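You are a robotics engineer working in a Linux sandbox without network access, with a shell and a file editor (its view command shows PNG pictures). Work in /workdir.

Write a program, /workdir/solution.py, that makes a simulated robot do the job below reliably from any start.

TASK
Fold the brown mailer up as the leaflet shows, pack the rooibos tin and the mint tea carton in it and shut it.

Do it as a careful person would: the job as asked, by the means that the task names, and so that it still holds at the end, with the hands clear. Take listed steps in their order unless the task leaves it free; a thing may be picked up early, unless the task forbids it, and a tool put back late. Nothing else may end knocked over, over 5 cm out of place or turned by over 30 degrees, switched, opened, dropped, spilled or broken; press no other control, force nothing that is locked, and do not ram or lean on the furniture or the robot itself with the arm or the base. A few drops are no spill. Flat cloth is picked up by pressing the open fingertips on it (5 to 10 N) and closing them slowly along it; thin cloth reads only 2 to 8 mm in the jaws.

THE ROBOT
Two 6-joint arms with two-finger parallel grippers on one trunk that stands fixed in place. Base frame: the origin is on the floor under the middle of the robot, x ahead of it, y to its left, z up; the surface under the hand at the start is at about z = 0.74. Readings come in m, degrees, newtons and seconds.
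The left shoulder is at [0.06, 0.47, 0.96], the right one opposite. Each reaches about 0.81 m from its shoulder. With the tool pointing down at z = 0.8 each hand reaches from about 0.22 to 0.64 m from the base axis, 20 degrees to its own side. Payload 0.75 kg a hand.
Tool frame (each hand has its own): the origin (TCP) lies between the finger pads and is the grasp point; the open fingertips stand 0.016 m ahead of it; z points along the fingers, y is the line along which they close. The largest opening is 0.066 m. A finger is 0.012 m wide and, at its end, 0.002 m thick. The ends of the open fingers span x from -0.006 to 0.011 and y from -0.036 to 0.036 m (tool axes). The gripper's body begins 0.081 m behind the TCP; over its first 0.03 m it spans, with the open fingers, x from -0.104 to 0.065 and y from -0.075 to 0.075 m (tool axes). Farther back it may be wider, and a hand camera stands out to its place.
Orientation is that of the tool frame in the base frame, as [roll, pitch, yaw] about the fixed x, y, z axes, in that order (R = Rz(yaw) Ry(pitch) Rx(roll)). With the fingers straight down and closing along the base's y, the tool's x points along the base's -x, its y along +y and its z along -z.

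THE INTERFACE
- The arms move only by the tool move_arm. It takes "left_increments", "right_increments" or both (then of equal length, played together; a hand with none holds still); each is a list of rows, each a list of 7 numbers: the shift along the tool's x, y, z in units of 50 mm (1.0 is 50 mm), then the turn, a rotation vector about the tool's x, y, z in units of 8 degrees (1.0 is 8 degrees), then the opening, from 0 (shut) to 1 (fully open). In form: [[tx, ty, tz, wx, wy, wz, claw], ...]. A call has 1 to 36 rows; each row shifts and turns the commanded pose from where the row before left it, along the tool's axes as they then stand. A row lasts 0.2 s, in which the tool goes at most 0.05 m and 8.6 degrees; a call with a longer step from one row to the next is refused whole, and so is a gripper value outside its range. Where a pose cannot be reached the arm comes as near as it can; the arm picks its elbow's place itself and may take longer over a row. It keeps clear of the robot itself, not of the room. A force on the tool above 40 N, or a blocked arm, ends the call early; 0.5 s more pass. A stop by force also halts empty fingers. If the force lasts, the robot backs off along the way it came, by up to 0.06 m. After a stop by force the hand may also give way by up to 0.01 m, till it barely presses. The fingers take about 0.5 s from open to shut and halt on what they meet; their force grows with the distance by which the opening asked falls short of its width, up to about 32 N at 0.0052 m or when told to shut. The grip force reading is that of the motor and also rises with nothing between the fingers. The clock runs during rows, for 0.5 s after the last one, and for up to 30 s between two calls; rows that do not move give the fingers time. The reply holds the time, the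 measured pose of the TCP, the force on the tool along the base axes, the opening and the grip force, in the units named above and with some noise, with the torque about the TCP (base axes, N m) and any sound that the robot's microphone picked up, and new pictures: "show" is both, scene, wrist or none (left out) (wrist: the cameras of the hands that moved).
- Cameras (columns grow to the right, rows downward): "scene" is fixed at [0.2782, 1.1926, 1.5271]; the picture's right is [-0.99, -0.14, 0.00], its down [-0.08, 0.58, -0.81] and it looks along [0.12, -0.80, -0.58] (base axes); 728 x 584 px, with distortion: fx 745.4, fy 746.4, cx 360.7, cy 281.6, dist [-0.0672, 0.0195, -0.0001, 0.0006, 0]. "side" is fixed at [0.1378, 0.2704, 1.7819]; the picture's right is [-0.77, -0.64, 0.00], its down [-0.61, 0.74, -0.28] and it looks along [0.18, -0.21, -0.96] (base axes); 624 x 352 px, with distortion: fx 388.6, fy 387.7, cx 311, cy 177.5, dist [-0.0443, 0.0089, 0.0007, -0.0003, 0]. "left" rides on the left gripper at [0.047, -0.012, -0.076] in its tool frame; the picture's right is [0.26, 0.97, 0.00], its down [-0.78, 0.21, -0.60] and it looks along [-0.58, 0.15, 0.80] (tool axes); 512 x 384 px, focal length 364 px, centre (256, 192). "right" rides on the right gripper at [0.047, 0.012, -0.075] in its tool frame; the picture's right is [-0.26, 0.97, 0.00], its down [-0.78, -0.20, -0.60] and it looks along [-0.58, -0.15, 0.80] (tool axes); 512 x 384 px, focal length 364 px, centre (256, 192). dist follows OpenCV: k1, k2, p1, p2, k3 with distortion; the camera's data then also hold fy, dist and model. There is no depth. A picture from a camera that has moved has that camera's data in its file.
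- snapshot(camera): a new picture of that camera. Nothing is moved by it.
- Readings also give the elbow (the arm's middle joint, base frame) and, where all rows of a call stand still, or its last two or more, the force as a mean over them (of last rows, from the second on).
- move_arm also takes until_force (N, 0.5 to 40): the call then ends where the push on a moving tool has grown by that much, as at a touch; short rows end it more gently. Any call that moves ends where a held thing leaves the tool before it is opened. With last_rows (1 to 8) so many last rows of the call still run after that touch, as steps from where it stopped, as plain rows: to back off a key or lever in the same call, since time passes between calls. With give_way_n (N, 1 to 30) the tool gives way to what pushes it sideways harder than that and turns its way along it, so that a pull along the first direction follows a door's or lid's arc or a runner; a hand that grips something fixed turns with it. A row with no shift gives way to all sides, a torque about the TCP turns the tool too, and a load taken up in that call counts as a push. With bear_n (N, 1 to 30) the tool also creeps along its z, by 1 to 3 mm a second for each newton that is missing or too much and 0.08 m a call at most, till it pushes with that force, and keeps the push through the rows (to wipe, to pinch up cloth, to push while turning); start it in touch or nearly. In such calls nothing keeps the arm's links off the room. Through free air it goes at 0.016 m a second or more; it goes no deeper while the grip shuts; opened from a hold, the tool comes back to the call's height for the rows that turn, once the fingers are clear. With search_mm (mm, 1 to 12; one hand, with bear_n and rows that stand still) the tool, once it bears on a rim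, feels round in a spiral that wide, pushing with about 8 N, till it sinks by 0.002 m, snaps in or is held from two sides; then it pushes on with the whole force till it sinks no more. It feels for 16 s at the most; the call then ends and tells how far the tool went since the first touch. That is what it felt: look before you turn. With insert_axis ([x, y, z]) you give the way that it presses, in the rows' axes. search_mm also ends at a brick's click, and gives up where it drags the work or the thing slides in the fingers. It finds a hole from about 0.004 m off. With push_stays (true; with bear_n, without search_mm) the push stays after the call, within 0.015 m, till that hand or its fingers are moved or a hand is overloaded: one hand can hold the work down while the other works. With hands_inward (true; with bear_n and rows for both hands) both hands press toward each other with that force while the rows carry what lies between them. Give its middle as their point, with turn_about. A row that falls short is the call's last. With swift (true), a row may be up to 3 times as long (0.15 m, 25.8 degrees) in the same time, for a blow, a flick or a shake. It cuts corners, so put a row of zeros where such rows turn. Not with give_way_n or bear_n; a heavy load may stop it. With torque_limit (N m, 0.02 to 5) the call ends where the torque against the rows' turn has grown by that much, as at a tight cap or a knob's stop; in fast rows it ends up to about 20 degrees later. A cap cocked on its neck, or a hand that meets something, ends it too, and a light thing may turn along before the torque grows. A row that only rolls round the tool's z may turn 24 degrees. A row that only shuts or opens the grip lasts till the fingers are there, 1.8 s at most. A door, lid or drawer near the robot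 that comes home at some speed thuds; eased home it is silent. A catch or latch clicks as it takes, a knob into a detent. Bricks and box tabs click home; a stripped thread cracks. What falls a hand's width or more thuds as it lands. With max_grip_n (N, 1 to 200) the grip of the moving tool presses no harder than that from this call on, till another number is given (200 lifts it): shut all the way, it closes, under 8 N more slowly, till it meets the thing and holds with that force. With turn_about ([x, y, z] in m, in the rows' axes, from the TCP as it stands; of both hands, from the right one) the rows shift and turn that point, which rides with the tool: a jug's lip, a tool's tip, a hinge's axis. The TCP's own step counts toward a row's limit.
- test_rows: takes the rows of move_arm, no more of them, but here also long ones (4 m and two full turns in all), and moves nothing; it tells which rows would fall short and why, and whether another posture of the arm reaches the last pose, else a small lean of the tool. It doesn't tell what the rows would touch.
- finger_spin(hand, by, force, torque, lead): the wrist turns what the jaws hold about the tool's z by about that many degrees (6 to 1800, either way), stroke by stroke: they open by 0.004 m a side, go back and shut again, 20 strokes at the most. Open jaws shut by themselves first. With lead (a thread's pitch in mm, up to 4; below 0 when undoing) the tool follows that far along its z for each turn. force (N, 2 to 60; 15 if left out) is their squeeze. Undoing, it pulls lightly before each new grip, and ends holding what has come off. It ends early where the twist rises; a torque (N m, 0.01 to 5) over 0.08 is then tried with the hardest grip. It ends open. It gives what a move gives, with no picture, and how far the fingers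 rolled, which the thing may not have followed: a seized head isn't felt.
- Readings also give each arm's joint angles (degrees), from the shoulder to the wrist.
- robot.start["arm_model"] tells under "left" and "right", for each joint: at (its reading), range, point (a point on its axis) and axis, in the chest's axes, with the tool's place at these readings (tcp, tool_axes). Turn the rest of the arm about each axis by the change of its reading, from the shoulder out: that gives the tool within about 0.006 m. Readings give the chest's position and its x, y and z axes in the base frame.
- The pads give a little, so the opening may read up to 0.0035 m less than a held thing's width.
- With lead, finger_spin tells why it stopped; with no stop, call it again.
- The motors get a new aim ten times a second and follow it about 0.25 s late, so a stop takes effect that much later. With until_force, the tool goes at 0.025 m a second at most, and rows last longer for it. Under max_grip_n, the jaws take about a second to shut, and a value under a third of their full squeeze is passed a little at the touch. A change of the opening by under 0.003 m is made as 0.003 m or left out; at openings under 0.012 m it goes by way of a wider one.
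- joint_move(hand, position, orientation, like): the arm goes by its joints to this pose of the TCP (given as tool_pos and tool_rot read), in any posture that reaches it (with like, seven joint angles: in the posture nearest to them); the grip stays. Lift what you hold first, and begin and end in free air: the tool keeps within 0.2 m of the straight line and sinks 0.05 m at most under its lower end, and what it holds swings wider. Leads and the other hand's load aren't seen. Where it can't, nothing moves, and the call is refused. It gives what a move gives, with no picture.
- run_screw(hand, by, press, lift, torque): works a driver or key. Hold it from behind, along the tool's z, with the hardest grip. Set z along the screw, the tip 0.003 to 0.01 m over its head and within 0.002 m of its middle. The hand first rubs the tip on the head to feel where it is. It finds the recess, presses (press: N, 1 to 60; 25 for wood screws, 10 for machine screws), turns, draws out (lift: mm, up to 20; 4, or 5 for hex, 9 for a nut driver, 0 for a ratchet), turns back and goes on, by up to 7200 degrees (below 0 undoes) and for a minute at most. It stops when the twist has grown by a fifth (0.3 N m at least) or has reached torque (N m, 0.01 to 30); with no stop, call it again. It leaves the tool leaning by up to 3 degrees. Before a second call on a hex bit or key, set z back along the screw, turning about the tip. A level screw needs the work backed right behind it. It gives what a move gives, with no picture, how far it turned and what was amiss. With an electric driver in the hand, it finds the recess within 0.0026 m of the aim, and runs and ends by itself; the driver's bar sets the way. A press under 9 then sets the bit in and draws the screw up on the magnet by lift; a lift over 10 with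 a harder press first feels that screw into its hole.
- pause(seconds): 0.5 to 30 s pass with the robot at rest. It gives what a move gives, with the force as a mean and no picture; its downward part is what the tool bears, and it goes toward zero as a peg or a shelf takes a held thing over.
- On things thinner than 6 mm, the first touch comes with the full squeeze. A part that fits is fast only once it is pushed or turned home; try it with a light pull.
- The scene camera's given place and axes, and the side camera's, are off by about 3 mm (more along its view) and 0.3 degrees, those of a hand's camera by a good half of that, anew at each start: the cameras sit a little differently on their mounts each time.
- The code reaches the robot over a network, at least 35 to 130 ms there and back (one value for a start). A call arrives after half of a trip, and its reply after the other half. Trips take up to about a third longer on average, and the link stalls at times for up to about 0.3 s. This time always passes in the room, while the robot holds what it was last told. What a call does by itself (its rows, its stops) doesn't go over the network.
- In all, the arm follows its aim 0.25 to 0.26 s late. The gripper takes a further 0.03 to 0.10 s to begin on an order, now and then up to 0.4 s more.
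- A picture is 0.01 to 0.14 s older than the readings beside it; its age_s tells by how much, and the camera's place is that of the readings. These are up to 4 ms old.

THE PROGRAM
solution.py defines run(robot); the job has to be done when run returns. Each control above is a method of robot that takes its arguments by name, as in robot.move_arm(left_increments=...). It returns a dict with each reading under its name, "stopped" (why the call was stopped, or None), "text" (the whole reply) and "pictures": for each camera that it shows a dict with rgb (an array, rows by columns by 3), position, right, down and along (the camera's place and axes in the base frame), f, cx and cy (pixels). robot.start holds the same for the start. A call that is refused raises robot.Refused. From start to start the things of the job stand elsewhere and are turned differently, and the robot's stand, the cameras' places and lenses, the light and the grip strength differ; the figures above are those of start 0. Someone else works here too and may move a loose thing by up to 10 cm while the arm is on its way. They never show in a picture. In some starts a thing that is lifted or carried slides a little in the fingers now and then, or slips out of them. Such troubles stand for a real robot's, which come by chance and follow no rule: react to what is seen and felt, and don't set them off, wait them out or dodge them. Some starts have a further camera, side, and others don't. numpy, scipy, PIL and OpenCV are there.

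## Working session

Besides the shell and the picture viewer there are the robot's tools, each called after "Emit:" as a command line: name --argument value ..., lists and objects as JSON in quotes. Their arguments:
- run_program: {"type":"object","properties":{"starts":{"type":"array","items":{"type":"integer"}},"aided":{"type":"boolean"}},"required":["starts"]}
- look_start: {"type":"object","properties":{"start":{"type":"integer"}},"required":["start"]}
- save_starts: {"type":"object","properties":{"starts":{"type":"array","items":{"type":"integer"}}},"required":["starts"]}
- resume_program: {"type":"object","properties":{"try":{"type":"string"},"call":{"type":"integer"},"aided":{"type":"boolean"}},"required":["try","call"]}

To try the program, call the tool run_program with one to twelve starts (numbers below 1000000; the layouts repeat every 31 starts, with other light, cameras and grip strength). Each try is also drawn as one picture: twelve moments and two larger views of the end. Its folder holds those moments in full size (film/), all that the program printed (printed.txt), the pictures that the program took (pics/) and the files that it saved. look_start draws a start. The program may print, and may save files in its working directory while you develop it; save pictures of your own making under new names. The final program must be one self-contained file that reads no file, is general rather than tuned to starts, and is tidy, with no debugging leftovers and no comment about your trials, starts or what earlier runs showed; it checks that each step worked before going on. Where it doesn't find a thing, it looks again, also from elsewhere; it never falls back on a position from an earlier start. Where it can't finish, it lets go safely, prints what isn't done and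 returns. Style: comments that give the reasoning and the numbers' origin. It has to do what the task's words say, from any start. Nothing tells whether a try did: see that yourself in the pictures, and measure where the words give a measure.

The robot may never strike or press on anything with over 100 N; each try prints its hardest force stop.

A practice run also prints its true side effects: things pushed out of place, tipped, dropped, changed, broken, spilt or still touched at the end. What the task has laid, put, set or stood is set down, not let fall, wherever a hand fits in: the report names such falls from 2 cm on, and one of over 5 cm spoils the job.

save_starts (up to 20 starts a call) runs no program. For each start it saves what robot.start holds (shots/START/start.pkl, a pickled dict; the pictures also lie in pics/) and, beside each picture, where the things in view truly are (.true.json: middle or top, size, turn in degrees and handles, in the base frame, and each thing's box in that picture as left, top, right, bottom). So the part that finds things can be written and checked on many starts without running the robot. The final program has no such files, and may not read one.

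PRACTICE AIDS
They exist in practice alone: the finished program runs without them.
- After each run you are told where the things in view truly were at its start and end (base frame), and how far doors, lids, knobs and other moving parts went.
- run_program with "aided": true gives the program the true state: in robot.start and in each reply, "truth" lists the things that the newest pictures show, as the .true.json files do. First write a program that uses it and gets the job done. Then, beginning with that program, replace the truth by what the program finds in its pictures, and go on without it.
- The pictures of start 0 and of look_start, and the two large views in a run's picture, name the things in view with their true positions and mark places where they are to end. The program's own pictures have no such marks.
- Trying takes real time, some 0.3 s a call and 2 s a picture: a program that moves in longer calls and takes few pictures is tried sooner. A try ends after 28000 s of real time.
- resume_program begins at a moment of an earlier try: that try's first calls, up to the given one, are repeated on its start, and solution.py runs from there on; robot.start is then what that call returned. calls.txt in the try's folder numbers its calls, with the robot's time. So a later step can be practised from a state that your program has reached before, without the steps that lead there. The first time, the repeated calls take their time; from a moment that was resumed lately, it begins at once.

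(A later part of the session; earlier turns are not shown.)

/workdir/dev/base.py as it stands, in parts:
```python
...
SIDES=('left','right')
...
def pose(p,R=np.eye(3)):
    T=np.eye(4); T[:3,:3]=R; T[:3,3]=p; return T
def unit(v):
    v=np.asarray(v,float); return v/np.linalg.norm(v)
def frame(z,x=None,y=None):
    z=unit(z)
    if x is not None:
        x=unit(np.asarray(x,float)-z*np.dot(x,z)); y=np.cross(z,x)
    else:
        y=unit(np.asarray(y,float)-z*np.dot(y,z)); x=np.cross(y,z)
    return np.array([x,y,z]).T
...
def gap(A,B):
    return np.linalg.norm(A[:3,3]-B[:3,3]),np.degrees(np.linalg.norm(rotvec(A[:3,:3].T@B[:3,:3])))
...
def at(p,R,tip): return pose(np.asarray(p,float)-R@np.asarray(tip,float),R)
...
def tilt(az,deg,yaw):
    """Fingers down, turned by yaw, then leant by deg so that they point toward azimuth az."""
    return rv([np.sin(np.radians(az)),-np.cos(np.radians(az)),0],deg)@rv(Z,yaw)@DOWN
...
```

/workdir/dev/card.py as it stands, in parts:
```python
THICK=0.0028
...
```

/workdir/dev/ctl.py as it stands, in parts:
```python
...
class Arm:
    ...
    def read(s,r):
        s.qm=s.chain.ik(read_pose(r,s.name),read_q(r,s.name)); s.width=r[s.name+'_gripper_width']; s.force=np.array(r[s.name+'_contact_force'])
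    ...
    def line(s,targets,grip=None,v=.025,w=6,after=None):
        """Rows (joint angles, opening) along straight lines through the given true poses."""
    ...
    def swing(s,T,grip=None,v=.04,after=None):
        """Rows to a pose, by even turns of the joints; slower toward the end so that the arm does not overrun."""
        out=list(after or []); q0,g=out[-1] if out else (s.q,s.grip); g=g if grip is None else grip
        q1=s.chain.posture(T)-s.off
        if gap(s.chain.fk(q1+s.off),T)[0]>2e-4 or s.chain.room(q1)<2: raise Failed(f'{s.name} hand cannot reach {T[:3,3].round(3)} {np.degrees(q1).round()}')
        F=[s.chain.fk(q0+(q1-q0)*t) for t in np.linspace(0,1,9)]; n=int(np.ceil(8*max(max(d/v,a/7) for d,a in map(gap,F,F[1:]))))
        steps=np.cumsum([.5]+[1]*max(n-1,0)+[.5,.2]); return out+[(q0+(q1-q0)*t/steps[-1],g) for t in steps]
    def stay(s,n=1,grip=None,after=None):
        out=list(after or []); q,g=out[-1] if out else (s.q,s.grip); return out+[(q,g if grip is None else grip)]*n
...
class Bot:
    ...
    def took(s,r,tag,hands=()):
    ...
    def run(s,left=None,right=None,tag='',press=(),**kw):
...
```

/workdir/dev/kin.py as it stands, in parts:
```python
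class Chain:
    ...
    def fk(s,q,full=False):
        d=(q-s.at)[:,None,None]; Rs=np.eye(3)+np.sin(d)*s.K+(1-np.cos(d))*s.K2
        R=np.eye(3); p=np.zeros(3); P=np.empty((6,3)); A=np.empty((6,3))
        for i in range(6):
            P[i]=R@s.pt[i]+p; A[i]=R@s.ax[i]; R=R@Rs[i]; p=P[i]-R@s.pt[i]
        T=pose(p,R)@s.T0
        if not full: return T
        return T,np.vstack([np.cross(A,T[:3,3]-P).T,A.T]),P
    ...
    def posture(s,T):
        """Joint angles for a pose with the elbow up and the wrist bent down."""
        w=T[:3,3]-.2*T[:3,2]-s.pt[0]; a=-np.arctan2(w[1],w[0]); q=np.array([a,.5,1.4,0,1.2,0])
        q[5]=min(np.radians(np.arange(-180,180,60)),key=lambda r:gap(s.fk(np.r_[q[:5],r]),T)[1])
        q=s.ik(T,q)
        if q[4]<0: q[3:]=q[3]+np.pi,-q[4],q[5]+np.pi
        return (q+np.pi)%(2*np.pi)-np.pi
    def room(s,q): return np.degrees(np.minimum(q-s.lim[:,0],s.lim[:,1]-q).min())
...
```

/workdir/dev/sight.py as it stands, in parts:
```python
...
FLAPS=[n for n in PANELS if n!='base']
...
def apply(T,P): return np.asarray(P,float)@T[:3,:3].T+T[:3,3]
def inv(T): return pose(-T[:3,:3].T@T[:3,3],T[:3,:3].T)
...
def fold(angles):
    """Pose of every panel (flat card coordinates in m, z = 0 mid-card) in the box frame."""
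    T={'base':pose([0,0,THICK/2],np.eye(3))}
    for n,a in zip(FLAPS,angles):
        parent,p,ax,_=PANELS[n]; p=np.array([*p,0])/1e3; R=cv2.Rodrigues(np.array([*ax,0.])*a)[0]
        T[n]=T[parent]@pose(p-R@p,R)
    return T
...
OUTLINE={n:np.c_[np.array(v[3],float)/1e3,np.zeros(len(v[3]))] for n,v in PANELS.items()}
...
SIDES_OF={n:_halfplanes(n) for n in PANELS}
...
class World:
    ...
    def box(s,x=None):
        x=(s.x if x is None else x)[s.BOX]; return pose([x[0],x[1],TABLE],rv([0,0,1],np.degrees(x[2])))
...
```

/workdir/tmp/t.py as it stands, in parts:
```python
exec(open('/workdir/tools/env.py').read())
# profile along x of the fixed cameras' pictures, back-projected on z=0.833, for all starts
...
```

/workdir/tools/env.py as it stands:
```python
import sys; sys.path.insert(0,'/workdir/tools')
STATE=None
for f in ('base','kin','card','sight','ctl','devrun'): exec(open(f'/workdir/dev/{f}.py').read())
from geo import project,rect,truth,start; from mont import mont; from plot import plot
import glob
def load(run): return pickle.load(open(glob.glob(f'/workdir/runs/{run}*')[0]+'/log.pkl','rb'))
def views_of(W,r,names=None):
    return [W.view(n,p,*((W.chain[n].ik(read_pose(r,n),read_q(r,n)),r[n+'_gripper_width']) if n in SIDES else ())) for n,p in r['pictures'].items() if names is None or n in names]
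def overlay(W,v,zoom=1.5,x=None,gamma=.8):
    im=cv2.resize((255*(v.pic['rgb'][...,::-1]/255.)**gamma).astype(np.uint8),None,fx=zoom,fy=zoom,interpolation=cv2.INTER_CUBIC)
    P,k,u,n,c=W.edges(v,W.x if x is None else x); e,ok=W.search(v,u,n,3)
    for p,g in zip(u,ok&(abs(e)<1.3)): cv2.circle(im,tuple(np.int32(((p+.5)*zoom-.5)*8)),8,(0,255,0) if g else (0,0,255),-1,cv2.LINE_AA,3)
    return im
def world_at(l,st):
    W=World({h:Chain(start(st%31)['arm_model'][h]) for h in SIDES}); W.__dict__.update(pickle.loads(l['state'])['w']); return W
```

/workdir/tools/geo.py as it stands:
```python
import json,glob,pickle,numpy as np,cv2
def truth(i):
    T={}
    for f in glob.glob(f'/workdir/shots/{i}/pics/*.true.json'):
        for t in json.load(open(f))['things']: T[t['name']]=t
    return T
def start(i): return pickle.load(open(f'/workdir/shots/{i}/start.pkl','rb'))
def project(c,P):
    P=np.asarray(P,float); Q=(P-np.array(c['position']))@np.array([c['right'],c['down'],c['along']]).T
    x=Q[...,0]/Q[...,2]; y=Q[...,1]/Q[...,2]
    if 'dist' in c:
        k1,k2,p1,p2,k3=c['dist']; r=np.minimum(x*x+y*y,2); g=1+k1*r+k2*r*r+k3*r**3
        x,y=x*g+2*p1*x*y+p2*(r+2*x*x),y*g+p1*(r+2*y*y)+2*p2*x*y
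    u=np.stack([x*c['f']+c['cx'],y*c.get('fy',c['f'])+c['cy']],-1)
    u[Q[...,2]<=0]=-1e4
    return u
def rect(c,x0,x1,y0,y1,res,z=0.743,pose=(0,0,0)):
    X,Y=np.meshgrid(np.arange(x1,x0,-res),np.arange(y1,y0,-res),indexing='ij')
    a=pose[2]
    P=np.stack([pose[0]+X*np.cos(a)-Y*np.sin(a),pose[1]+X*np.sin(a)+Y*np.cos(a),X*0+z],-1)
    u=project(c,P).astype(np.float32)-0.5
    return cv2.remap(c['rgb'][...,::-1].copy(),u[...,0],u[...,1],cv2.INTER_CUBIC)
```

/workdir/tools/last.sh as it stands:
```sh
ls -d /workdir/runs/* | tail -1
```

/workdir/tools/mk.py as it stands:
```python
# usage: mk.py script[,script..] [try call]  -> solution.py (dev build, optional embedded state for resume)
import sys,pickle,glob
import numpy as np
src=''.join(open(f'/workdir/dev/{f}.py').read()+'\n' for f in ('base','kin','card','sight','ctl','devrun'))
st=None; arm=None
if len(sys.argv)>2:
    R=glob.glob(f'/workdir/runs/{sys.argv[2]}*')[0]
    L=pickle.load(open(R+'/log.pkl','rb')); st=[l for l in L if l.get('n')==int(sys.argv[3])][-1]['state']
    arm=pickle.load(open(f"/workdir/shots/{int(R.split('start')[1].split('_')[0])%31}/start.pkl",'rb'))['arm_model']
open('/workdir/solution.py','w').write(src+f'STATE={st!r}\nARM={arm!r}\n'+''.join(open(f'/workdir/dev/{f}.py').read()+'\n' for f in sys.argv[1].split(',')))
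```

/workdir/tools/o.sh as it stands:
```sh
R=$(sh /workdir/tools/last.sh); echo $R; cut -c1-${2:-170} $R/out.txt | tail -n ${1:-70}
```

View /workdir/start0/pics/000_scene.png

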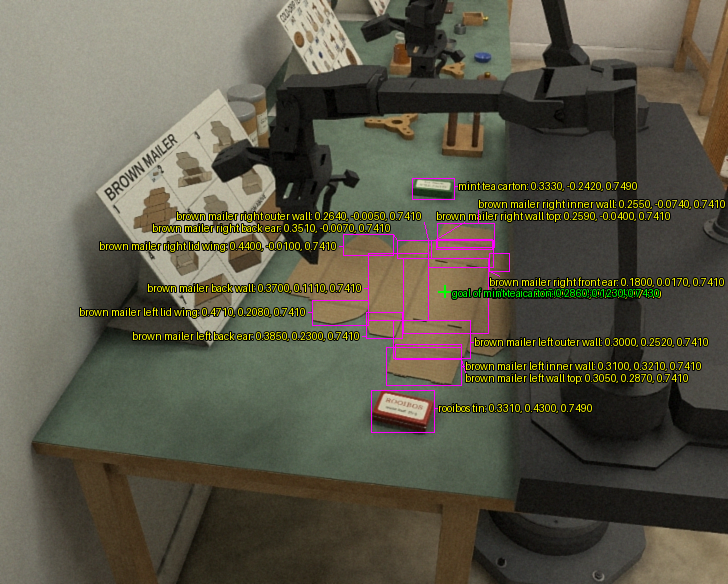

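```bash
cd /workdir; cat > dev/e10.py <<'E'
TIP=np.array([.003,0,.0164])
def job(b):
    L,R=b.left,b.right; B=b.W.box()
    Rr=tilt(90,12,0); IN=lambda w:np.array([.003,-w/2,.0164]); Rl=tilt(-90,20,-90)
    tip=lambda:print('     tip',(apply(inv(B)@R.now,IN(R.width))*1e3).round(1),b.r['right_grasp_force'])
    x=.082
    b.run(left=L.swing(B@at([.088,.075,.015],Rl,TIP),0),right=R.swing(B@at([x,-.151,.012],Rr,IN(.056)),.85))
    for z in (.003,-.003,-.006): b.run(left=L.line(B@at([.088,.075,z],Rl,TIP),v=.005),tag='hold',press=['left'])
    b.run(right=R.line([B@at([x,-.151,z],Rr,IN(.056)) for z in (.003,0,-.001)],v=.005),tag='down'); tip()
    b.run(right=R.stay(1,0),max_grip_n=4,tag='close',show='both'); tip()
    arc=lambda a,r,Rr,w:B@at([x,-.095-r*np.cos(np.radians(a)),.001+r*np.sin(np.radians(a))],Rr,IN(w))
    b.run(right=R.line([arc(k,.0516,Rr,.042) for k in range(3,25,3)],v=.005),tag='arc',show='both'); tip()
    for y in (-.138,-.13,-.122,-.115):
        b.run(right=R.line(B@at([x,y,.021],Rr,IN(.042)),v=.005),tag='in',show='both'); tip()
    b.run(right=R.stay(3,1),tag='free',show='both',max_grip_n=200)
    R2=tilt(90,25,0)
    go=lambda a,tag:b.run(right=R.line(arc(a,.035,R2,.066),v=.012),tag=tag,show='both')
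    go(50,'p'); go(90,'p90'); go(50,'x'); go(25,'free')
    for t in (5,10,30,60):
        go(55,'x'); go(90,'p90')
        for k in range(max(1,t//30)): b.took(b.robot.pause(seconds=min(t,30)),'pause')
        go(55,'x'); go(25,f'free after {t}')
    b.took(b.robot.pause(seconds=30),'pause'); go(25,'free 30 later')
E
python3 tools/mk.py e10 013 6
```

```text
(no output)
```

Emit:
resume_program --try "013_start23" --call 6 --aided true

```text
start 23: the program ran to its end; ended at 206 s after 39 calls; force stops 0; side effects: mailer back is still touched; picture: runs/017_start23/film.png
truly, at the start (base frame, m): brown mailer middle [0.354, 0.008, 0.741], turned -88.0 degrees; rooibos tin middle [0.506, 0.273, 0.749], turned -129.0 degrees; brown mailer inside top [0.358, 0.008, 0.743], turned -88.0 degrees; mint tea carton middle [0.276, -0.292, 0.749], turned -69.0 degrees; brown mailer left outer wall middle [0.351, 0.138, 0.741], turned to -0.0 degrees (shut 90.0, open 0.0); brown mailer left wall top middle [0.35, 0.173, 0.741], turned to 0.0 degrees (shut 90.0, open 0.0); brown mailer left inner wall middle [0.349, 0.207, 0.741], turned to 0.0 degrees (shut 90.0, open 0.0); brown mailer left front ear middle [0.265, 0.126, 0.741], turned to -0.0 degrees (shut 90.0, open 0.0); brown mailer right wall top middle [0.359, -0.156, 0.741], turned to 0.0 degrees (shut 90.0, open 0.0); brown mailer right front ear middle [0.271, -0.114, 0.741], turned to -0.0 degrees (shut 90.0, open 0.0); brown mailer right outer wall middle [0.358, -0.122, 0.741], turned to -0.0 degrees (shut 90.0, open 0.0); brown mailer right inner wall middle [0.36, -0.191, 0.741], turned to 0.0 degrees (shut 90.0, open 0.0); brown mailer left back ear middle [0.438, 0.131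, 0.741], turned to 0.0 degrees (shut 90.0, open 0.0); brown mailer right back ear middle [0.444, -0.109, 0.741], turned to 0.0 degrees (shut 90.0, open 0.0); brown mailer front wall middle [0.267, 0.006, 0.741], turned to 0.0 degrees (shut 90.0, open 0.0); brown mailer back wall middle [0.443, 0.011, 0.741], turned to -0.0 degrees (shut 90.0, open 0.0)
truly, at the end (base frame, m): brown mailer middle [0.365, 0.008, 0.742], turned -87.0 degrees; rooibos tin middle [0.506, 0.273, 0.749], turned -129.0 degrees; brown mailer inside top [0.369, 0.008, 0.743], turned -87.0 degrees; mint tea carton middle [0.276, -0.292, 0.749], turned -69.0 degrees; brown mailer right back ear middle [0.459, -0.106, 0.746], turned to 10.2 degrees (shut 90.0, open 0.0); brown mailer left back ear middle [0.445, 0.133, 0.742], turned to 0.1 degrees (shut 90.0, open 0.0); brown mailer back wall middle [0.453, 0.013, 0.741], turned to -0.0 degrees (shut 90.0, open 0.0); brown mailer right outer wall middle [0.373, -0.122, 0.742], turned to -0.0 degrees (shut 90.0, open 0.0); brown mailer left lid wing middle [0.533, 0.128, 0.742], turned to 0.1 degrees (shut 90.0, open 0.0); brown mailer right wall top middle [0.375, -0.157, 0.742], turned to 0.0 degrees (shut 90.0, open 0.0); brown mailer left outer wall middle [0.358, 0.138, 0.742], turned to 0.0 degrees (shut 90.0, open 0.0); brown mailer right lid wing middle [0.546, -0.092, 0.742], turned to 0.1 degrees (shut 90.0, open 0.0); brown mailer lid middle [0.539, 0.018, 0.741], turned to 0.0 degrees (shut 90.0, open 0.0); brown mailer right inner wall middle [0.377, -0.191, 0.742], turned to 0.0 degrees (shut 90.0, open 0.0); brown mailer left wall top middle [0.356, 0.172, 0.742], turned to -0.0 degrees (shut 90.0, open 0.0); brown mailer left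 inner wall middle [0.354, 0.207, 0.742], turned to -0.0 degrees (shut 90.0, open 0.0)
truly, parts that move: brown mailer left outer wall turns from 90 (shut) to 0 (open) degrees: -0 at the start, -0 to -0 on the way, 0 at the end; brown mailer left wall top turns from 90 (shut) to 0 (open) degrees: 0 at the start, 0 to 0 on the way, -0 at the end; brown mailer left inner wall turns from 90 (shut) to 0 (open) degrees: 0 at the start, 0 to 0 on the way, -0 at the end; brown mailer left front ear turns from 90 (shut) to 0 (open) degrees: -0 at the start, -0 to -0 on the way, -0 at the end; brown mailer right wall top turns from 90 (shut) to 0 (open) degrees: 0 at the start, 0 to 0 on the way, 0 at the end; brown mailer right front ear turns from 90 (shut) to 0 (open) degrees: -0 at the start, -0 to -0 on the way, -0 at the end; brown mailer right outer wall turns from 90 (shut) to 0 (open) degrees: -0 at the start, -0 to 0.1 on the way, -0 at the end; brown mailer right inner wall turns from 90 (shut) to 0 (open) degrees: 0 at the start, 0 to 0 on the way, 0 at the end
```

```bash
cd /workdir; sh tools/o.sh 120 130 | grep -v "^#.* x r"
```

```text
/workdir/runs/017_start23
#7  l t=24 [88.  76.1 32.4] err [-0.  -1.7  0.9] 0.2d F [-7.  6.  3.] w 0.0 
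#7  r t=24 [  83.3 -126.    33.4] err [-1.7  1.  -0.5] 0.6d F [-0. -1.  2.] w 55.9 
#8 hold l t=25 [87.9 75.3 21.5] err [-0.1 -2.5  2. ] 0.2d F [-6.  5.  4.] w 0.0 
#9 hold l t=26 [89.2 74.1 19.3] err [ 1.2 -3.7  5.9] 0.7d F [-10.   9.   9.] w 0.0 
#10 hold l t=27 [90.  73.3 19.2] err [ 2.  -4.4  8.8] 0.8d F [-10.   9.  11.] w 0.0 
#11 down r t=28 [  84.2 -127.5   21.3] err [-0.8 -0.5  0.5] 0.5d F [-0. -0.  6.] w 55.9 
     tip [  81.  -151.5   -0.4] 0.0
#12 close r t=34 [  86.2 -134.3   19. ] err [ 1.2 -7.3 -1.9] 1.1d F [-6. -8.  9.] w 34.6 
    TRUE box [0.357, 0.006, 0.742] 1.0 tilt 0 
     tip [  82.8 -147.9   -0.5] 2.9
#13 arc r t=36 [  89.  -131.5   43.6] err [ 4.  -6.5  1.2] 0.5d F [-3. -7. -4.] w 25.9 
    TRUE box [0.359, 0.006, 0.742] 2.0 tilt 0 bearR=29
     tip [  86.  -140.9   25. ] 2.6
#14 in r t=37 [  91.6 -130.2   42.5] err [ 6.6 -9.3  1.1] 0.8d F [-13. -23.   7.] w 27.4 
    TRUE box [0.361, 0.007, 0.742] 2.0 tilt 0 bearR=27
     tip [  88.5 -140.4   23.7] 5.8
#15 in r t=39 [  94.7 -129.1   41. ] err [  9.7 -16.3  -0.4] 1.8d F [-13. -24.   8.] w 24.7 
    TRUE box [0.363, 0.009, 0.742] 3.0 tilt 0 bearR=26
     tip [  91.5 -138.3   22.6] 6.9
#16 in r t=41 [  97.8 -126.2   40.3] err [ 12.8 -21.4  -1.1] 2.0d F [-10. -23.   8.] w 25.9 
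    TRUE box [0.365, 0.011, 0.742] 3.0 tilt 0 bearR=25
     tip [  94.7 -136.1   21.9] 6.7
#17 in r t=42 [  99.6 -121.6   39.6] err [ 14.6 -23.7  -1.8] 2.2d F [-12. -27.   8.] w 32.4 
    TRUE box [0.366, 0.012, 0.742] 3.0 tilt 0 bearR=24
     tip [  96.3 -134.6   20.7] 7.9
#18 free r t=43 [ 85.1 -96.2  43.3] err [0.1 1.7 1.9] 0.2d F [10.  9. -4.] w 66.0 
    TRUE box [0.366, 0.011, 0.742] 3.0 tilt 0 bearR=10
#19 p r t=44 [ 85.9 -93.8  59.4] err [0.9 0.7 2.8] 0.2d F [12.  9. -4.] w 66.0 
    TRUE box [0.366, 0.011, 0.742] 3.0 tilt 0 bearR=10
#20 p90 r t=46 [ 85.4 -72.1  65.4] err [ 0.4 -0.1  0.6] 0.1d F [-10.  -9.   2.] w 66.0 
    TRUE box [0.366, 0.011, 0.742] 3.0 tilt 0 bearR=10
    TRUE box [0.366, 0.011, 0.742] 3.0 tilt 0 bearR=10
#22 free r t=48 [  86.5 -102.6   43.8] err [ 1.5  1.2 -0.8] 0.2d F [4. 2. 4.] w 66.0 
    TRUE box [0.365, 0.011, 0.742] 3.0 tilt 0 bearR=10
    TRUE box [0.365, 0.01, 0.742] 3.0 tilt 0 bearR=10
#24 p90 r t=50 [ 86.2 -71.8  65.1] err [1.2 0.2 0.3] 0.4d F [-11.  -9.   2.] w 66.0 
    TRUE box [0.365, 0.01, 0.742] 3.0 tilt 0 bearR=10
    TRUE box [0.365, 0.01, 0.742] 3.0 tilt 0 bearR=10
#27 free after 5 r t=58 [  83.8 -103.4   45. ] err [-1.2  0.4  0.4] 0.2d F [3. 2. 4.] w 66.0 
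    TRUE box [0.365, 0.01, 0.742] 3.0 tilt 0 bearR=10
    TRUE box [0.365, 0.01, 0.742] 3.0 tilt 0 bearR=10
#29 p90 r t=60 [ 83.5 -71.1  65. ] err [-1.5  0.9  0.2] 0.3d F [-10.  -8.   1.] w 66.0 
    TRUE box [0.365, 0.01, 0.742] 3.0 tilt 0 bearR=10
    TRUE box [0.365, 0.009, 0.742] 3.0 tilt 0 bearR=10
#32 free after 10 r t=73 [  84.1 -102.9   45.2] err [-0.9  0.8  0.6] 0.2d F [3. 2. 4.] w 66.0 
    TRUE box [0.365, 0.009, 0.742] 3.0 tilt 0 bearR=10
    TRUE box [0.365, 0.009, 0.742] 3.0 tilt 0 bearR=10
#34 p90 r t=75 [ 83.8 -71.1  65.8] err [-1.2  0.9  1. ] 0.4d F [-10.  -9.   2.] w 66.0 
    TRUE box [0.365, 0.009, 0.742] 3.0 tilt 0 bearR=10
    TRUE box [0.365, 0.009, 0.742] 3.0 tilt 0 bearR=10
#37 free after 30 r t=108 [  85.2 -103.5   44.2] err [ 0.2  0.2 -0.4] 0.4d F [2. 3. 3.] w 66.0 
    TRUE box [0.365, 0.009, 0.742] 3.0 tilt 0 bearR=10
    TRUE box [0.365, 0.009, 0.742] 3.0 tilt 0 bearR=10
#39 p90 r t=110 [ 83.7 -71.2  64.8] err [-1.3  0.8 -0.1] 0.3d F [-11.  -9.   1.] w 66.0 
    TRUE box [0.365, 0.009, 0.742] 3.0 tilt 0 bearR=10
    TRUE box [0.365, 0.008, 0.742] 3.0 tilt 0 bearR=10
#43 free after 60 r t=174 [  83.9 -103.1   45. ] err [-1.1  0.6  0.4] 0.3d F [3. 3. 3.] w 66.0 
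    TRUE box [0.365, 0.008, 0.742] 3.0 tilt 0 bearR=10
#45 free 30 later r t=206 [  86.3 -103.3   47.2] err [1.3 0.5 2.6] 0.3d F [-2. -1. -5.] w 66.0 
    TRUE box [0.365, 0.008, 0.742] 3.0 tilt 0 bearR=10
```

```bash
cd /workdir; grep -A1 -E "^#" runs/016_start23/out.txt | cut -c1-110 | head -48
cat > dev/e11.py <<'E'
def job(b):
    L,R=b.left,b.right; B=b.W.box()
    IN=lambda w:np.array([.003,-w/2,.0164]); x=.082
    arc=lambda a,r,Rr,w:B@at([x,-.095-r*np.cos(np.radians(a)),.001+r*np.sin(np.radians(a))],Rr,IN(w))
    rot=lambda k:tilt(90,np.interp(k,[20,90],[50,25]),0)
    def go(a0,a1,tag): b.run(right=R.line([arc(k,.04,rot(k),.066) for k in np.linspace(a0,a1,8)],v=.012),tag=tag,show='both')
    go(20,90,'p90'); go(90,25,'free')
    for t in (0,0,5,10,30,60):
        go(25,90,'p90')
        for k in range(max(1,t//30) if t else 0): b.took(b.robot.pause(seconds=min(t,30)),'pause')
        go(90,25,f'free after {t}')
    b.took(b.robot.pause(seconds=30),'pause'); go(25,25,'free 30 later')
E
```

```text
#7  l t=24 [88.  76.1 32.4] err [-0.  -1.7  0.9] 0.2d F [-7.  6.  3.] w 0.0 
#7  r t=24 [  83.3 -126.    33.4] err [-1.7  1.  -0.5] 0.6d F [-0. -1.  2.] w 55.9 
#8 hold l t=25 [87.6 75.5 20.8] err [-0.4 -2.3  1.3] 0.2d F [-7.  6.  4.] w 0.0 
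#9 hold l t=26 [89.  74.2 19.3] err [ 1.  -3.6  5.9] 0.7d F [-10.   8.   9.] w 0.0 
#10 hold l t=27 [89.9 73.3 19.2] err [ 1.9 -4.4  8.8] 0.8d F [-10.   8.  10.] w 0.0 
#11 down r t=28 [  84.  -127.5   21.4] err [-1.  -0.5  0.6] 0.5d F [ 0. -0.  6.] w 55.9 
     tip [  80.8 -151.4   -0.3] 0.2
#12 close r t=34 [  86.  -134.1   19. ] err [ 1.  -7.1 -1.9] 1.1d F [-6. -8.  9.] w 34.6 
    TRUE box [0.357, 0.006, 0.742] 1.0 tilt 0 
--
#13 arc15 r t=36 [  87.4 -134.6   32.1] err [ 2.4 -6.8 -2.7] 0.8d F [-2. -9. -5.] w 29.0 
    TRUE box [0.358, 0.006, 0.742] 2.0 tilt 0 bearR=16
--
#14 arc30 r t=38 [  89.6 -126.8   54.1] err [ 4.6 -4.3  6.9] 0.5d F [-2. -6.  0.] w 18.7 
    TRUE box [0.359, 0.006, 0.742] 2.0 tilt 0 bearR=45
--
#15 arc45 r t=40 [  88.2 -112.8   67.2] err [3.2 1.6 9.3] 1.0d F [-4. -4. -4.] w 0.0 
    TRUE box [0.36, 0.006, 0.742] 2.0 tilt 0 bearR=38
--
#16 free r t=41 [  83.7 -112.3   57.4] err [-1.3  2.  -0.4] 0.3d F [3. 2. 3.] w 65.5 
    TRUE box [0.36, 0.005, 0.742] 2.0 tilt 0 bearR=32
#17 behind r t=43 [  84.2 -150.1   45.3] err [-0.8  0.6 -0.6] 0.4d F [2. 2. 3.] w 65.5 
    TRUE box [0.36, 0.005, 0.742] 2.0 tilt 0 bearR=32
#18 under r t=45 [  83.8 -124.    53.3] err [-1.2  1.9  2.1] 0.3d F [-3. -2. -6.] w 65.5 
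    TRUE box [0.36, 0.005, 0.742] 2.0 tilt 0 bearR=32
#19 push60 r t=48 [  84.1 -101.8   68. ] err [-0.9 -0.8  0.8] 0.3d F [-1. -1. -6.] w 65.8 
    TRUE box [0.36, 0.005, 0.742] 2.0 tilt 0 bearR=59
#20 free r t=50 [  84.  -123.8   48.5] err [-1.   0.5 -0.7] 0.7d F [1. 0. 3.] w 65.5 
    TRUE box [0.36, 0.005, 0.742] 2.0 tilt 0 bearR=32
#21 push90 r t=53 [ 84.9 -73.7  69.1] err [-0.1 -1.6 -0.7] 0.3d F [-11. -10.   1.] w 65.8 
    TRUE box [0.36, 0.005, 0.742] 2.0 tilt 0 bearR=91
#22 free r t=56 [  83.5 -118.6   56.7] err [-1.5  0.2  0.5] 0.2d F [2. 2. 4.] w 65.5 
    TRUE box [0.36, 0.005, 0.742] 2.0 tilt 0 bearR=45
#23 push120 r t=60 [ 83.8 -54.6  65. ] err [-1.2 -2.6  0.5] 0.3d F [-6. -7.  2.] w 65.8 
    TRUE box [0.36, 0.005, 0.742] 2.0 tilt 0 bearR=119
#24 free r t=63 [  83.8 -110.7   62.7] err [-1.2  0.6  0.6] 0.2d F [1. 3. 2.] w 65.5 
    TRUE box [0.36, 0.005, 0.742] 2.0 tilt 0 bearR=61
#25 push150 r t=68 [ 84.4 -38.5  51.2] err [-0.6 -1.1  1.4] 0.4d F [ -9. -10.   4.] w 65.5 
    TRUE box [0.36, 0.005, 0.742] 2.0 tilt 0 bearR=150
#26 wait r t=75 [ 85.3 -36.   51.6] err [0.3 1.4 1.7] 0.5d F [-7. -8.  2.] w 65.8 
    TRUE box [0.36, 0.005, 0.742] 2.0 tilt 0 bearR=151
#27 free r t=79 [  85.2 -102.6   68.3] err [ 0.2 -0.1  1.7] 0.3d F [11.  8. -4.] w 65.5 
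    TRUE box [0.36, 0.005, 0.742] 2.0 tilt 0 bearR=89
#28 push172 r t=84 [ 85.7 -31.6  41.2] err [0.7 1.3 3. ] 0.2d F [-4. -5.  4.] w 65.5 
    TRUE box [0.36, 0.005, 0.742] 2.0 tilt 0 bearR=167
#29 free r t=88 [ 85.2 -94.7  71.6] err [ 0.2 -0.1  2.5] 0.1d F [11.  7. -4.] w 65.5 
    TRUE box [0.36, 0.005, 0.742] 2.0 tilt 0 bearR=94
#30 free r t=96 [ 84.2 -95.9  68.3] err [-0.8 -1.4 -0.8] 0.2d F [-0. -0.  3.] w 65.5 
```

```bash
cd /workdir; python3 tools/mk.py e11 016 18; cat runs/016_start23/calls.txt | head -22 | cut -c1-100
```

```text
1 2.7 s move_arm
2 6.5 s move_arm
3 9.2 s move_arm
4 12.0 s move_arm
5 15.4 s move_arm
6 18.6 s move_arm
7 23.5 s move_arm
8 24.8 s move_arm
9 25.9 s move_arm
10 26.7 s move_arm
11 28.1 s move_arm
12 33.8 s move_arm
13 35.5 s move_arm
14 37.7 s move_arm
15 39.5 s move_arm
16 40.8 s move_arm
17 43.3 s move_arm
18 45.4 s move_arm
19 47.5 s move_arm
20 49.8 s move_arm
21 53.1 s move_arm
22 56.0 s move_arm
```

Emit:
resume_program --try "016_start23" --call 18 --aided true

```text
start 23: the program ran to its end; ended at 220 s after 21 calls; force stops 0; side effects: mailer back is still touched; picture: runs/018_start23/film.png
truly, at the start (base frame, m): brown mailer middle [0.354, 0.008, 0.741], turned -88.0 degrees; rooibos tin middle [0.506, 0.273, 0.749], turned -129.0 degrees; brown mailer inside top [0.358, 0.008, 0.743], turned -88.0 degrees; mint tea carton middle [0.276, -0.292, 0.749], turned -69.0 degrees; brown mailer left outer wall middle [0.351, 0.138, 0.741], turned to -0.0 degrees (shut 90.0, open 0.0); brown mailer left wall top middle [0.35, 0.173, 0.741], turned to 0.0 degrees (shut 90.0, open 0.0); brown mailer left inner wall middle [0.349, 0.207, 0.741], turned to 0.0 degrees (shut 90.0, open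 0.0); brown mailer left front ear middle [0.265, 0.126, 0.741], turned to -0.0 degrees (shut 90.0, open 0.0); brown mailer right wall top middle [0.359, -0.156, 0.741], turned to 0.0 degrees (shut 90.0, open 0.0); brown mailer right front ear middle [0.271, -0.114, 0.741], turned to -0.0 degrees (shut 90.0, open 0.0); brown mailer right outer wall middle [0.358, -0.122, 0.741], turned to -0.0 degrees (shut 90.0, open 0.0); brown mailer right inner wall middle [0.36, -0.191, 0.741], turned to 0.0 degrees (shut 90.0, open 0.0); brown mailer left back ear middle [0.438, 0.131, 0.741], turned to 0.0 degrees (shut 90.0, open 0.0); brown mailer right back ear middle [0.444, -0.109, 0.741], turned to 0.0 degrees (shut 90.0, open 0.0); brown mailer front wall middle [0.267, 0.006, 0.741], turned to 0.0 degrees (shut 90.0, open 0.0); brown mailer back wall middle [0.443, 0.011, 0.741], turned to -0.0 degrees (shut 90.0, open 0.0)
truly, at the end (base frame, m): brown mailer middle [0.361, 0.004, 0.742], turned -88.0 degrees; rooibos tin middle [0.506, 0.273, 0.749], turned -129.0 degrees; brown mailer inside top [0.365, 0.004, 0.743], turned -88.0 degrees; mint tea carton middle [0.276, -0.292, 0.749], turned -69.0 degrees; brown mailer right back ear middle [0.451, -0.101, 0.763], turned to 57.0 degrees (shut 90.0, open 0.0); brown mailer left back ear middle [0.443, 0.127, 0.742], turned to 0.1 degrees (shut 90.0, open 0.0); brown mailer back wall middle [0.449, 0.007, 0.741], turned to -0.0 degrees (shut 90.0, open 0.0); brown mailer left lid wing middle [0.531, 0.121, 0.742], turned to 0.1 degrees (shut 90.0, open 0.0); brown mailer right outer wall middle [0.366, -0.126, 0.742], turned to -0.0 degrees (shut 90.0, open 0.0); brown mailer left outer wall middle [0.356, 0.134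, 0.742], turned to 0.0 degrees (shut 90.0, open 0.0); brown mailer right wall top middle [0.367, -0.161, 0.742], turned to 0.0 degrees (shut 90.0, open 0.0); brown mailer right lid wing middle [0.54, -0.1, 0.742], turned to 0.1 degrees (shut 90.0, open 0.0); brown mailer lid middle [0.535, 0.011, 0.741], turned to 0.0 degrees (shut 90.0, open 0.0); brown mailer right inner wall middle [0.368, -0.195, 0.742], turned to 0.0 degrees (shut 90.0, open 0.0); brown mailer left wall top middle [0.355, 0.169, 0.742], turned to -0.0 degrees (shut 90.0, open 0.0); brown mailer left inner wall middle [0.353, 0.203, 0.742], turned to -0.0 degrees (shut 90.0, open 0.0)
truly, parts that move: brown mailer left outer wall turns from 90 (shut) to 0 (open) degrees: -0 at the start, -0 to -0 on the way, 0 at the end; brown mailer left wall top turns from 90 (shut) to 0 (open) degrees: 0 at the start, 0 to 0 on the way, -0 at the end; brown mailer left inner wall turns from 90 (shut) to 0 (open) degrees: 0 at the start, 0 to 0 on the way, -0 at the end; brown mailer left front ear turns from 90 (shut) to 0 (open) degrees: -0 at the start, -0 to -0 on the way, -0 at the end; brown mailer right wall top turns from 90 (shut) to 0 (open) degrees: 0 at the start, 0 to 0 on the way, 0 at the end; brown mailer right front ear turns from 90 (shut) to 0 (open) degrees: -0 at the start, -0 to -0 on the way, -0 at the end; brown mailer right outer wall turns from 90 (shut) to 0 (open) degrees: -0 at the start, -0 to -0 on the way, -0 at the end; brown mailer right inner wall turns from 90 (shut) to 0 (open) degrees: 0 at the start, 0 to 0 on the way, 0 at the end
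```

```bash
cd /workdir; sh tools/o.sh 120 100 | paste - - | sed 's/err.*TRUE//'
```

```text
/workdir/runs/018_start23	#19 p90 r t=48 [ 84.  -73.6  69.3] err [-1.  -1.5 -0.5] 0.5d F [-10. -10.   2.] w 65.8 
    TRUE box [0.36, 0.005, 0.742] 2.0 tilt 0 bearR=91	#20 free r t=50 [  84.8 -121.5   53.9] err [-0.2 -0.   0.4] 0.2d F [2. 1. 3.] w 65.5 
    TRUE box [0.36, 0.005, 0.742] 2.0 tilt 0 bearR=45	#21 p90 r t=52 [ 84.3 -73.2  69.2] err [-0.7 -1.1 -0.6] 0.2d F [-10.  -9.   1.] w 65.8 
    TRUE box [0.36, 0.005, 0.742] 2.0 tilt 0 bearR=92	#22 free after 0 r t=55 [  83.4 -120.7   53.6] err [-1.6  0.8  0.2] 0.2d F [2. 2. 3.] w 65.5 
    TRUE box [0.36, 0.005, 0.742] 2.0 tilt 0 bearR=47	#23 p90 r t=57 [ 85.  -72.4  68.3] err [-0.  -0.4 -1.5] 0.4d F [-8. -8.  2.] w 65.8 
    TRUE box [0.36, 0.005, 0.742] 2.0 tilt 0 bearR=93	#24 free after 0 r t=60 [  83.  -121.3   53. ] err [-2.   0.1 -0.5] 0.5d F [2. 2. 2.] w 65.5 
    TRUE box [0.36, 0.005, 0.742] 2.0 tilt 0 bearR=50	#25 p90 r t=62 [ 83.5 -71.7  68.4] err [-1.5  0.4 -1.4] 0.5d F [-11. -10.   1.] w 65.8 
    TRUE box [0.36, 0.005, 0.742] 2.0 tilt 0 bearR=94	#27 free after 5 r t=70 [  83.  -119.8   53.1] err [-2.   1.6 -0.3] 0.4d F [2. 2. 3.] w 65.5 
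    TRUE box [0.36, 0.005, 0.742] 2.0 tilt 0 bearR=55	#28 p90 r t=72 [ 83.8 -72.   68.8] err [-1.2  0.  -1. ] 0.3d F [-12.  -9.   1.] w 65.8 
    TRUE box [0.36, 0.005, 0.742] 2.0 tilt 0 bearR=94	#30 free after 10 r t=85 [  83.4 -119.9   53.3] err [-1.6  1.5 -0.1] 0.4d F [2. 2. 3.] w 65.5 
    TRUE box [0.36, 0.005, 0.742] 2.0 tilt 0 bearR=56	#31 p90 r t=88 [ 83.1 -72.3  68.7] err [-1.9 -0.2 -1.1] 0.3d F [-10. -10.   1.] w 65.8 
    TRUE box [0.36, 0.005, 0.742] 2.0 tilt 0 bearR=94	#33 free after 30 r t=120 [  83.4 -121.2   52.3] err [-1.6  0.3 -1.1] 0.4d F [2. 2. 2.] w 65.5 
    TRUE box [0.361, 0.004, 0.742] 2.0 tilt 0 bearR=56	#34 p90 r t=123 [ 83.2 -71.2  68.1] err [-1.8  0.8 -1.7] 0.4d F [-11. -10.   1.] w 65.8 
    TRUE box [0.361, 0.004, 0.742] 2.0 tilt 0 bearR=95	#37 free after 60 r t=186 [  83.8 -120.5   52.8] err [-1.2  1.  -0.6] 0.3d F [2. 2. 3.] w 65.5 
    TRUE box [0.361, 0.004, 0.742] 2.0 tilt 0 bearR=57	#39 free 30 later r t=219 [  86.2 -121.7   55.4] err [ 1.2 -0.2  1.9] 0.4d F [-2.  0. -6.] w 65.5 
    TRUE box [0.361, 0.004, 0.742] 2.0 tilt 0 bearR=57	
```

```bash
cd /workdir
cat > tools/clr.py <<'E'
# exec after env.py: clearance of a hand (box frame poses) against card, table, stand, other hand; simple renderer
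from scipy.spatial import ConvexHull
def _bx(x,y,z): return np.array([(a,b,c) for a in x for b in y for c in z],float)
def hand_parts(w):
    w=w*500; P={}
    for n,k in (('f+',1),('f-',-1)):
        P[n]=np.vstack([_bx((-1.7,7.8),(w,w+3.3),(16.4,)),_bx((-18.2,17.4),(w+4.5,w+22.6),(-30,)),_bx((-26,24),(w+5,w+32),(-55,-70))])*[1,k,1]
    P['rail']=_bx((-35,27),(-77,77),(-112,-70)); P['motor']=_bx((-35,25),(-25,25),(-215,-112)); P['dummy']=_bx((-112,-35),(-22,22),(-150,-93)); P['cam']=_bx((27,63),(-32,32),(-97,-72))
    return {n:p/1e3 for n,p in P.items()}
_HC={}
def hand_geo(w):
    k=round(w*1e3)
    if k not in _HC:
        G={}
        for n,p in hand_parts(k/1e3).items():
            H=ConvexHull(p); E={tuple(sorted((s[i],s[i-1]))) for s in H.simplices for i in range(3)}
            pts=np.vstack([np.linspace(p[a],p[b],int(np.linalg.norm(p[a]-p[b])/(.003 if n[0]=='f' else .008))+2) for a,b in E])
            G[n]=(p,np.unique(H.equations.round(6),axis=0),pts,H)
        _HC[k]=G
    return _HC[k]
_PP={n:np.vstack([np.linspace(a,b,int(np.linalg.norm(a-b)/.002)+2) for a,b in zip(p,np.roll(p,-1,0))]) for n,p in OUTLINE.items()}
def state(**deg):
    d=dict(deg)
    for k in list(d):
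        if k not in FLAPS:
            for s in 'LR': d.setdefault(k+s,d[k])
    return fold(np.radians([d.get(n,0) for n in FLAPS]))
CH={h:Chain(start(23)['arm_model'][h]) for h in SIDES}
def clear(h,T,w,S,B,oth=None):
    """dict (part,thing)->mm"""
    G=hand_geo(w); out={}; I=inv(T)
    for n,(p,eq,pts,_) in G.items():
        Q=apply(T,pts); out[n,'table']=Q[:,2].min(); A=apply(B,Q)
        out[n,'stand']=np.maximum(A[:,0]-.178,np.maximum(A[:,2]-.833,.783-A[:,2])).min()
        for m,M in S.items():
            q=apply(inv(M),Q); N,c=SIDES_OF[m]; d1=np.hypot(np.maximum((q[:,:2]@N.T-c).max(1),0),np.maximum(abs(q[:,2])-THICK/2,0)).min()
            e=apply(I@M,_PP[m]); d2=(e@eq[:,:3].T+eq[:,3]).max(1).min()-THICK/2
            ins=(q[:,:2]@N.T-c).max(1)<0
            if d1<.002 and ins.any() and q[ins,2].min()<0<q[ins,2].max(): d1=-min(-q[ins,2].min(),q[ins,2].max())-THICK/2
            out[n,m]=min(d1,d2) if d2<.002 else d1
        if oth is not None:
            J=inv(oth[0]); q=apply(J,Q); out[n,'other']=min((q@e2[:,:3].T+e2[:,3]).max(1).min() for _,e2,_,_ in hand_geo(oth[1]).values())
    return {k:v*1e3 for k,v in out.items()}
def reach(h,T,B):
    q=CH[h].posture(B@T); ok=gap(CH[h].fk(q),B@T)[0]<1e-4
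    return (CH[h].room(q) if ok else -99),np.degrees(q).round()
def report(h,T,w,S,B,oth=None,n=5,tag=''):
    c=clear(h,T,w,S,B,oth); r,q=reach(h,T,B)
    print(tag,f'room {r:.0f} q',q.astype(int),' '.join(f'{a}/{m}:{v:.0f}' for (a,m),v in sorted(c.items(),key=lambda t:t[1])[:n]))
def render(S,hands,az=-150,el=30,size=420,span=.5,centre=(0,0,.07),B=None):
    f=-np.array([np.cos(np.radians(el))*np.cos(np.radians(az)),np.cos(np.radians(el))*np.sin(np.radians(az)),np.sin(np.radians(el))]); r=unit(np.cross(f,Z)); d=np.cross(f,r)
    im=np.full((size,size,3),(150,180,150),np.uint8); zb=np.full((size,size),9.); yy,xx=np.mgrid[:size,:size]
    def poly(P,col,edge=True):
        Q=(P-centre)@np.array([r,d,f]).T; u=Q[:,:2]/span*size+size/2; n=np.cross(Q[1]-Q[0],Q[-1]-Q[0]) if len(P)==3 else np.linalg.svd(Q-Q.mean(0))[2][2]; n=unit(n)
        if abs(n[2])<1e-3: return
        m=np.zeros((size,size),np.uint8); cv2.fillPoly(m,[np.int32(u*8)],1,8,3)
        if edge: cv2.polylines(m,[np.int32(u*8)],True,2,1,8,3)
        z=Q[0,2]-(n[0]*((xx-size/2)*span/size-Q[0,0])+n[1]*((yy-size/2)*span/size-Q[0,1]))/n[2]; z=z.clip(Q[:,2].min(),Q[:,2].max()); k=(m>0)&(z<zb+1e-4)
        im[k]=np.array(col)*(.45+.55*abs(n@unit([.4,-.5,-.75]))); im[k&(m==2)]=(20,30,50); zb[k]=z[k]
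    for n,M in S.items(): poly(apply(M,OUTLINE[n]),(110,170,230))
    if B is not None: poly(apply(inv(B),np.array([(.178,-.5,.833),(.178,.5,.833),(0,.5,.833),(0,-.5,.833)])),(90,90,90))
    for (T,w),col in zip(hands,((230,140,120),(120,140,240),(120,240,140))):
        for p,_,_,H in hand_geo(w).values():
            for s in H.simplices: poly(apply(T,p[s]),col,False)
    return im
def sheet(ims,path='/workdir/tmp/v.png',cols=3):
    ims=list(ims)+[ims[0]*0]*(-len(ims)%cols); cv2.imwrite(path,np.vstack([np.hstack(ims[i:i+cols]) for i in range(0,len(ims),cols)]))
E
cat > tmp/t1.py <<'E'
exec(open('/workdir/tools/env.py').read()); exec(open('/workdir/tools/clr.py').read())
for h in SIDES: print(np.degrees(CH[h].lim).round().tolist(), CH[h].pt.round(3).tolist())
B=pose([.36,0,.74]); IN=lambda w,k=1:np.array([.003,k*w/2,.0164]); TIP=np.array([.003,0,.0164])
ims=[]
S=state(bearL=35); T=at([.108,.099,.0025],tilt(-90,50,0),IN(.066)); H=at([0,-.05,.003],tilt(90,25,90),TIP)
report('left',T,.066,S,B,(H,0)); report('right',H,0,S,B); ims.append(render(S,[(T,.066),(H,0)],B=B,az=150))
S=state(back=88,front=88,fear=92,bear=92,outerL=90,topL=50,innerL=50); T=at([-.01,.1,.045],tilt(-90,30,0),IN(.066))
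report('left',T,.066,S,B,(H,0)); report('right',H,0,S,B); ims.append(render(S,[(T,.066),(H,0)],B=B,az=170))
S=state(back=88,front=88,fear=90,bear=90,outer=90,top=90,inner=90,wing=90,tuck=105,lid=60); ims.append(render(S,[],az=130,span=.35))
sheet(ims)
E
python3 tmp/t1.py
```

```text
[[-175.0, 175.0], [-104.0, 70.0], [2.0, 178.0], [-175.0, 175.0], [-105.0, 126.0], [-175.0, 175.0]] [[0.06, 0.47, 0.912], [0.06, 0.47, 0.96], [0.134, 0.38, 1.243], [0.26, 0.224, 1.244], [0.323, 0.147, 1.245], [0.322, 0.148, 1.14]]
[[-175.0, 175.0], [-104.0, 70.0], [2.0, 178.0], [-175.0, 175.0], [-105.0, 126.0], [-175.0, 175.0]] [[0.06, -0.47, 0.912], [0.06, -0.47, 0.96], [0.123, -0.395, 1.25], [0.251, -0.241, 1.25], [0.315, -0.164, 1.249], [0.314, -0.165, 1.145]]
 room 23 q [ 29  47  89  75  44 -28] f+/bearL:-1 f+/table:-0 f+/back:4 f+/lid:11 f+/wingL:12
 room 31 q [ 48  39  96  34  30 -70] f+/base:-2 f-/base:-2 f+/table:1 f-/table:1 f+/outerR:34
 room 42 q [ 45  28 105  43  32  11] dummy/wingL:-3 f+/outerL:0 f+/fearL:5 f+/topL:12 f+/bearL:13
 room 31 q [ 48  39  96  34  30 -70] rail/wingR:-19 rail/lid:-19 f-/bearR:-7 f+/fearR:-7 f+/base:-2
```

View /workdir/tmp/v.png

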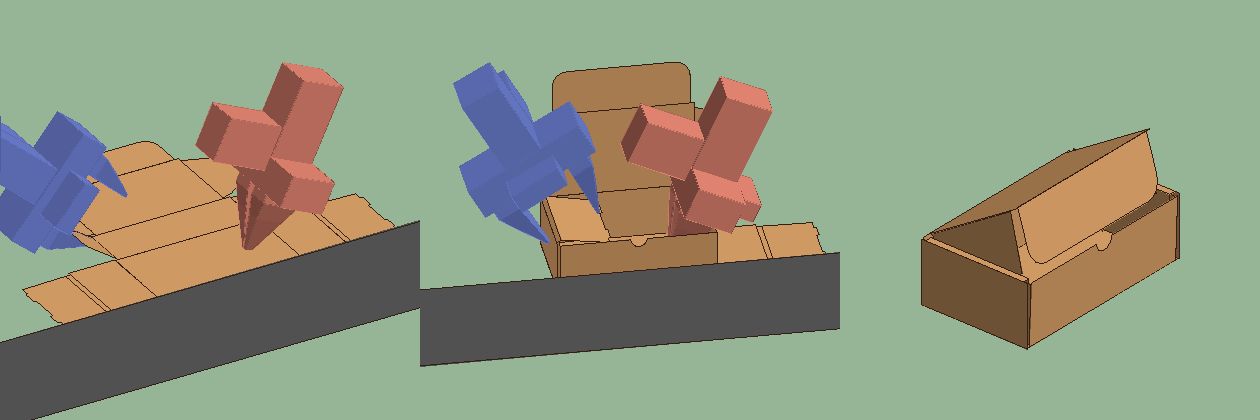

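```bash
cd /workdir; cat > dev/mv.py <<'E'
TIP=np.array([.003,0,.0164])
def PAD(w=.066,k=1): return np.array([.003,k*w/2,.0164])
def cs(a): return np.cos(np.radians(a)),np.sin(np.radians(a))
def card(**deg):
    return fold(np.radians([deg.get(n,deg.get(n[:-1],0)) for n in FLAPS]))
def across(M,up,gam,eps):
    """Tool turn for the left end of a panel M: from outside along the panel (eps off its plane, to the inner side), slanted gam toward its top."""
    u,n=M[:3,0]*up,M[:3,2]; (cg,sg),(ce,se)=cs(gam),cs(eps)
    return frame(-(ce*(cg*M[:3,1]+sg*u)+se*n),y=-n*ce+se*M[:3,1])
def raise_pose(a,y=.087):
    M=card(back=a)['back']; R=across(M,1,np.interp(a,[0,15,60],[0,0,27]),np.interp(a,[0,15,75],[40,40,8]))
    return at(apply(M,[.098,y,-.0014-(.095-y)*np.tan(np.radians(np.interp(a,[0,15,75],[34,34,2])))]),R,PAD())
E
cat > tmp/t1.py <<'E'
exec(open('/workdir/tools/env.py').read()); exec(open('/workdir/tools/clr.py').read()); exec(open('/workdir/dev/mv.py').read())
B=pose([.33,0,.74]); ims=[]
H=at([-.02,-.05,.003],tilt(90,25,90),TIP)
for a in (15,30,45,60,75,90):
    S=state(back=a,bearL=35); T=raise_pose(a)
    report('left',T,.066,S,B,(H,0),tag=a,n=6); report('right',H,0,S,B,n=6)
    if a in (30,60,90): ims.append(render(S,[(T,.066),(H,0)],B=B,az=60,centre=(.05,.03,.08)))
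sheet(ims)
E
python3 tmp/t1.py
```

```text
15 room 30 q [ 36  40 106 104  33 -65] f+/bearL:-2 f+/back:-1 f+/table:2 f+/lid:12 f+/wingL:16 rail/table:20
 room 35 q [ 53  35 105  38  24 -70] f+/base:-2 f-/base:-2 f+/table:1 f-/table:1 f+/front:29 f+/fearR:31
30 room 31 q [ 34  39 110 112  41 -87] f+/back:-1 f+/bearL:-1 f+/lid:10 f+/table:13 f+/wingL:13 rail/table:20
 room 35 q [ 53  35 105  38  24 -70] f+/base:-2 f-/base:-2 f+/table:1 f-/table:1 f+/front:29 f+/fearR:31
45 room 31 q [  33   39  111  109   46 -101] f+/bearL:-1 f+/back:-1 f+/lid:9 f+/wingL:9 rail/wingL:23 f+/table:23
 room 35 q [ 53  35 105  38  24 -70] f+/base:-2 f-/base:-2 f+/table:1 f-/table:1 f+/front:29 f+/fearR:31
60 room 33 q [  33   37  112  102   46 -112] f+/back:-1 f+/bearL:-1 f+/wingL:2 f+/lid:7 rail/wingL:8 dummy/wingL:29
 room 35 q [ 53  35 105  38  24 -70] f+/base:-2 f-/base:-2 f+/table:1 f-/table:1 f+/front:29 f+/fearR:31
75 room 33 q [  33   37  116  108   50 -135] f+/back:-1 f+/bearL:-1 f+/wingL:1 rail/wingL:6 f+/lid:7 dummy/wingL:21
 room 35 q [ 53  35 105  38  24 -70] f+/base:-2 f-/base:-2 f+/table:1 f-/table:1 rail/wingR:17 rail/bearR:18
90 room 13 q [  37   37  123  126   50 -162] f+/back:-1 f+/bearL:-1 f+/wingL:1 rail/wingL:6 f+/lid:7 dummy/wingL:21
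 room 35 q [ 53  35 105  38  24 -70] rail/lid:-2 rail/wingR:-2 f+/base:-2 f-/base:-2 f+/table:1 f-/table:1
```

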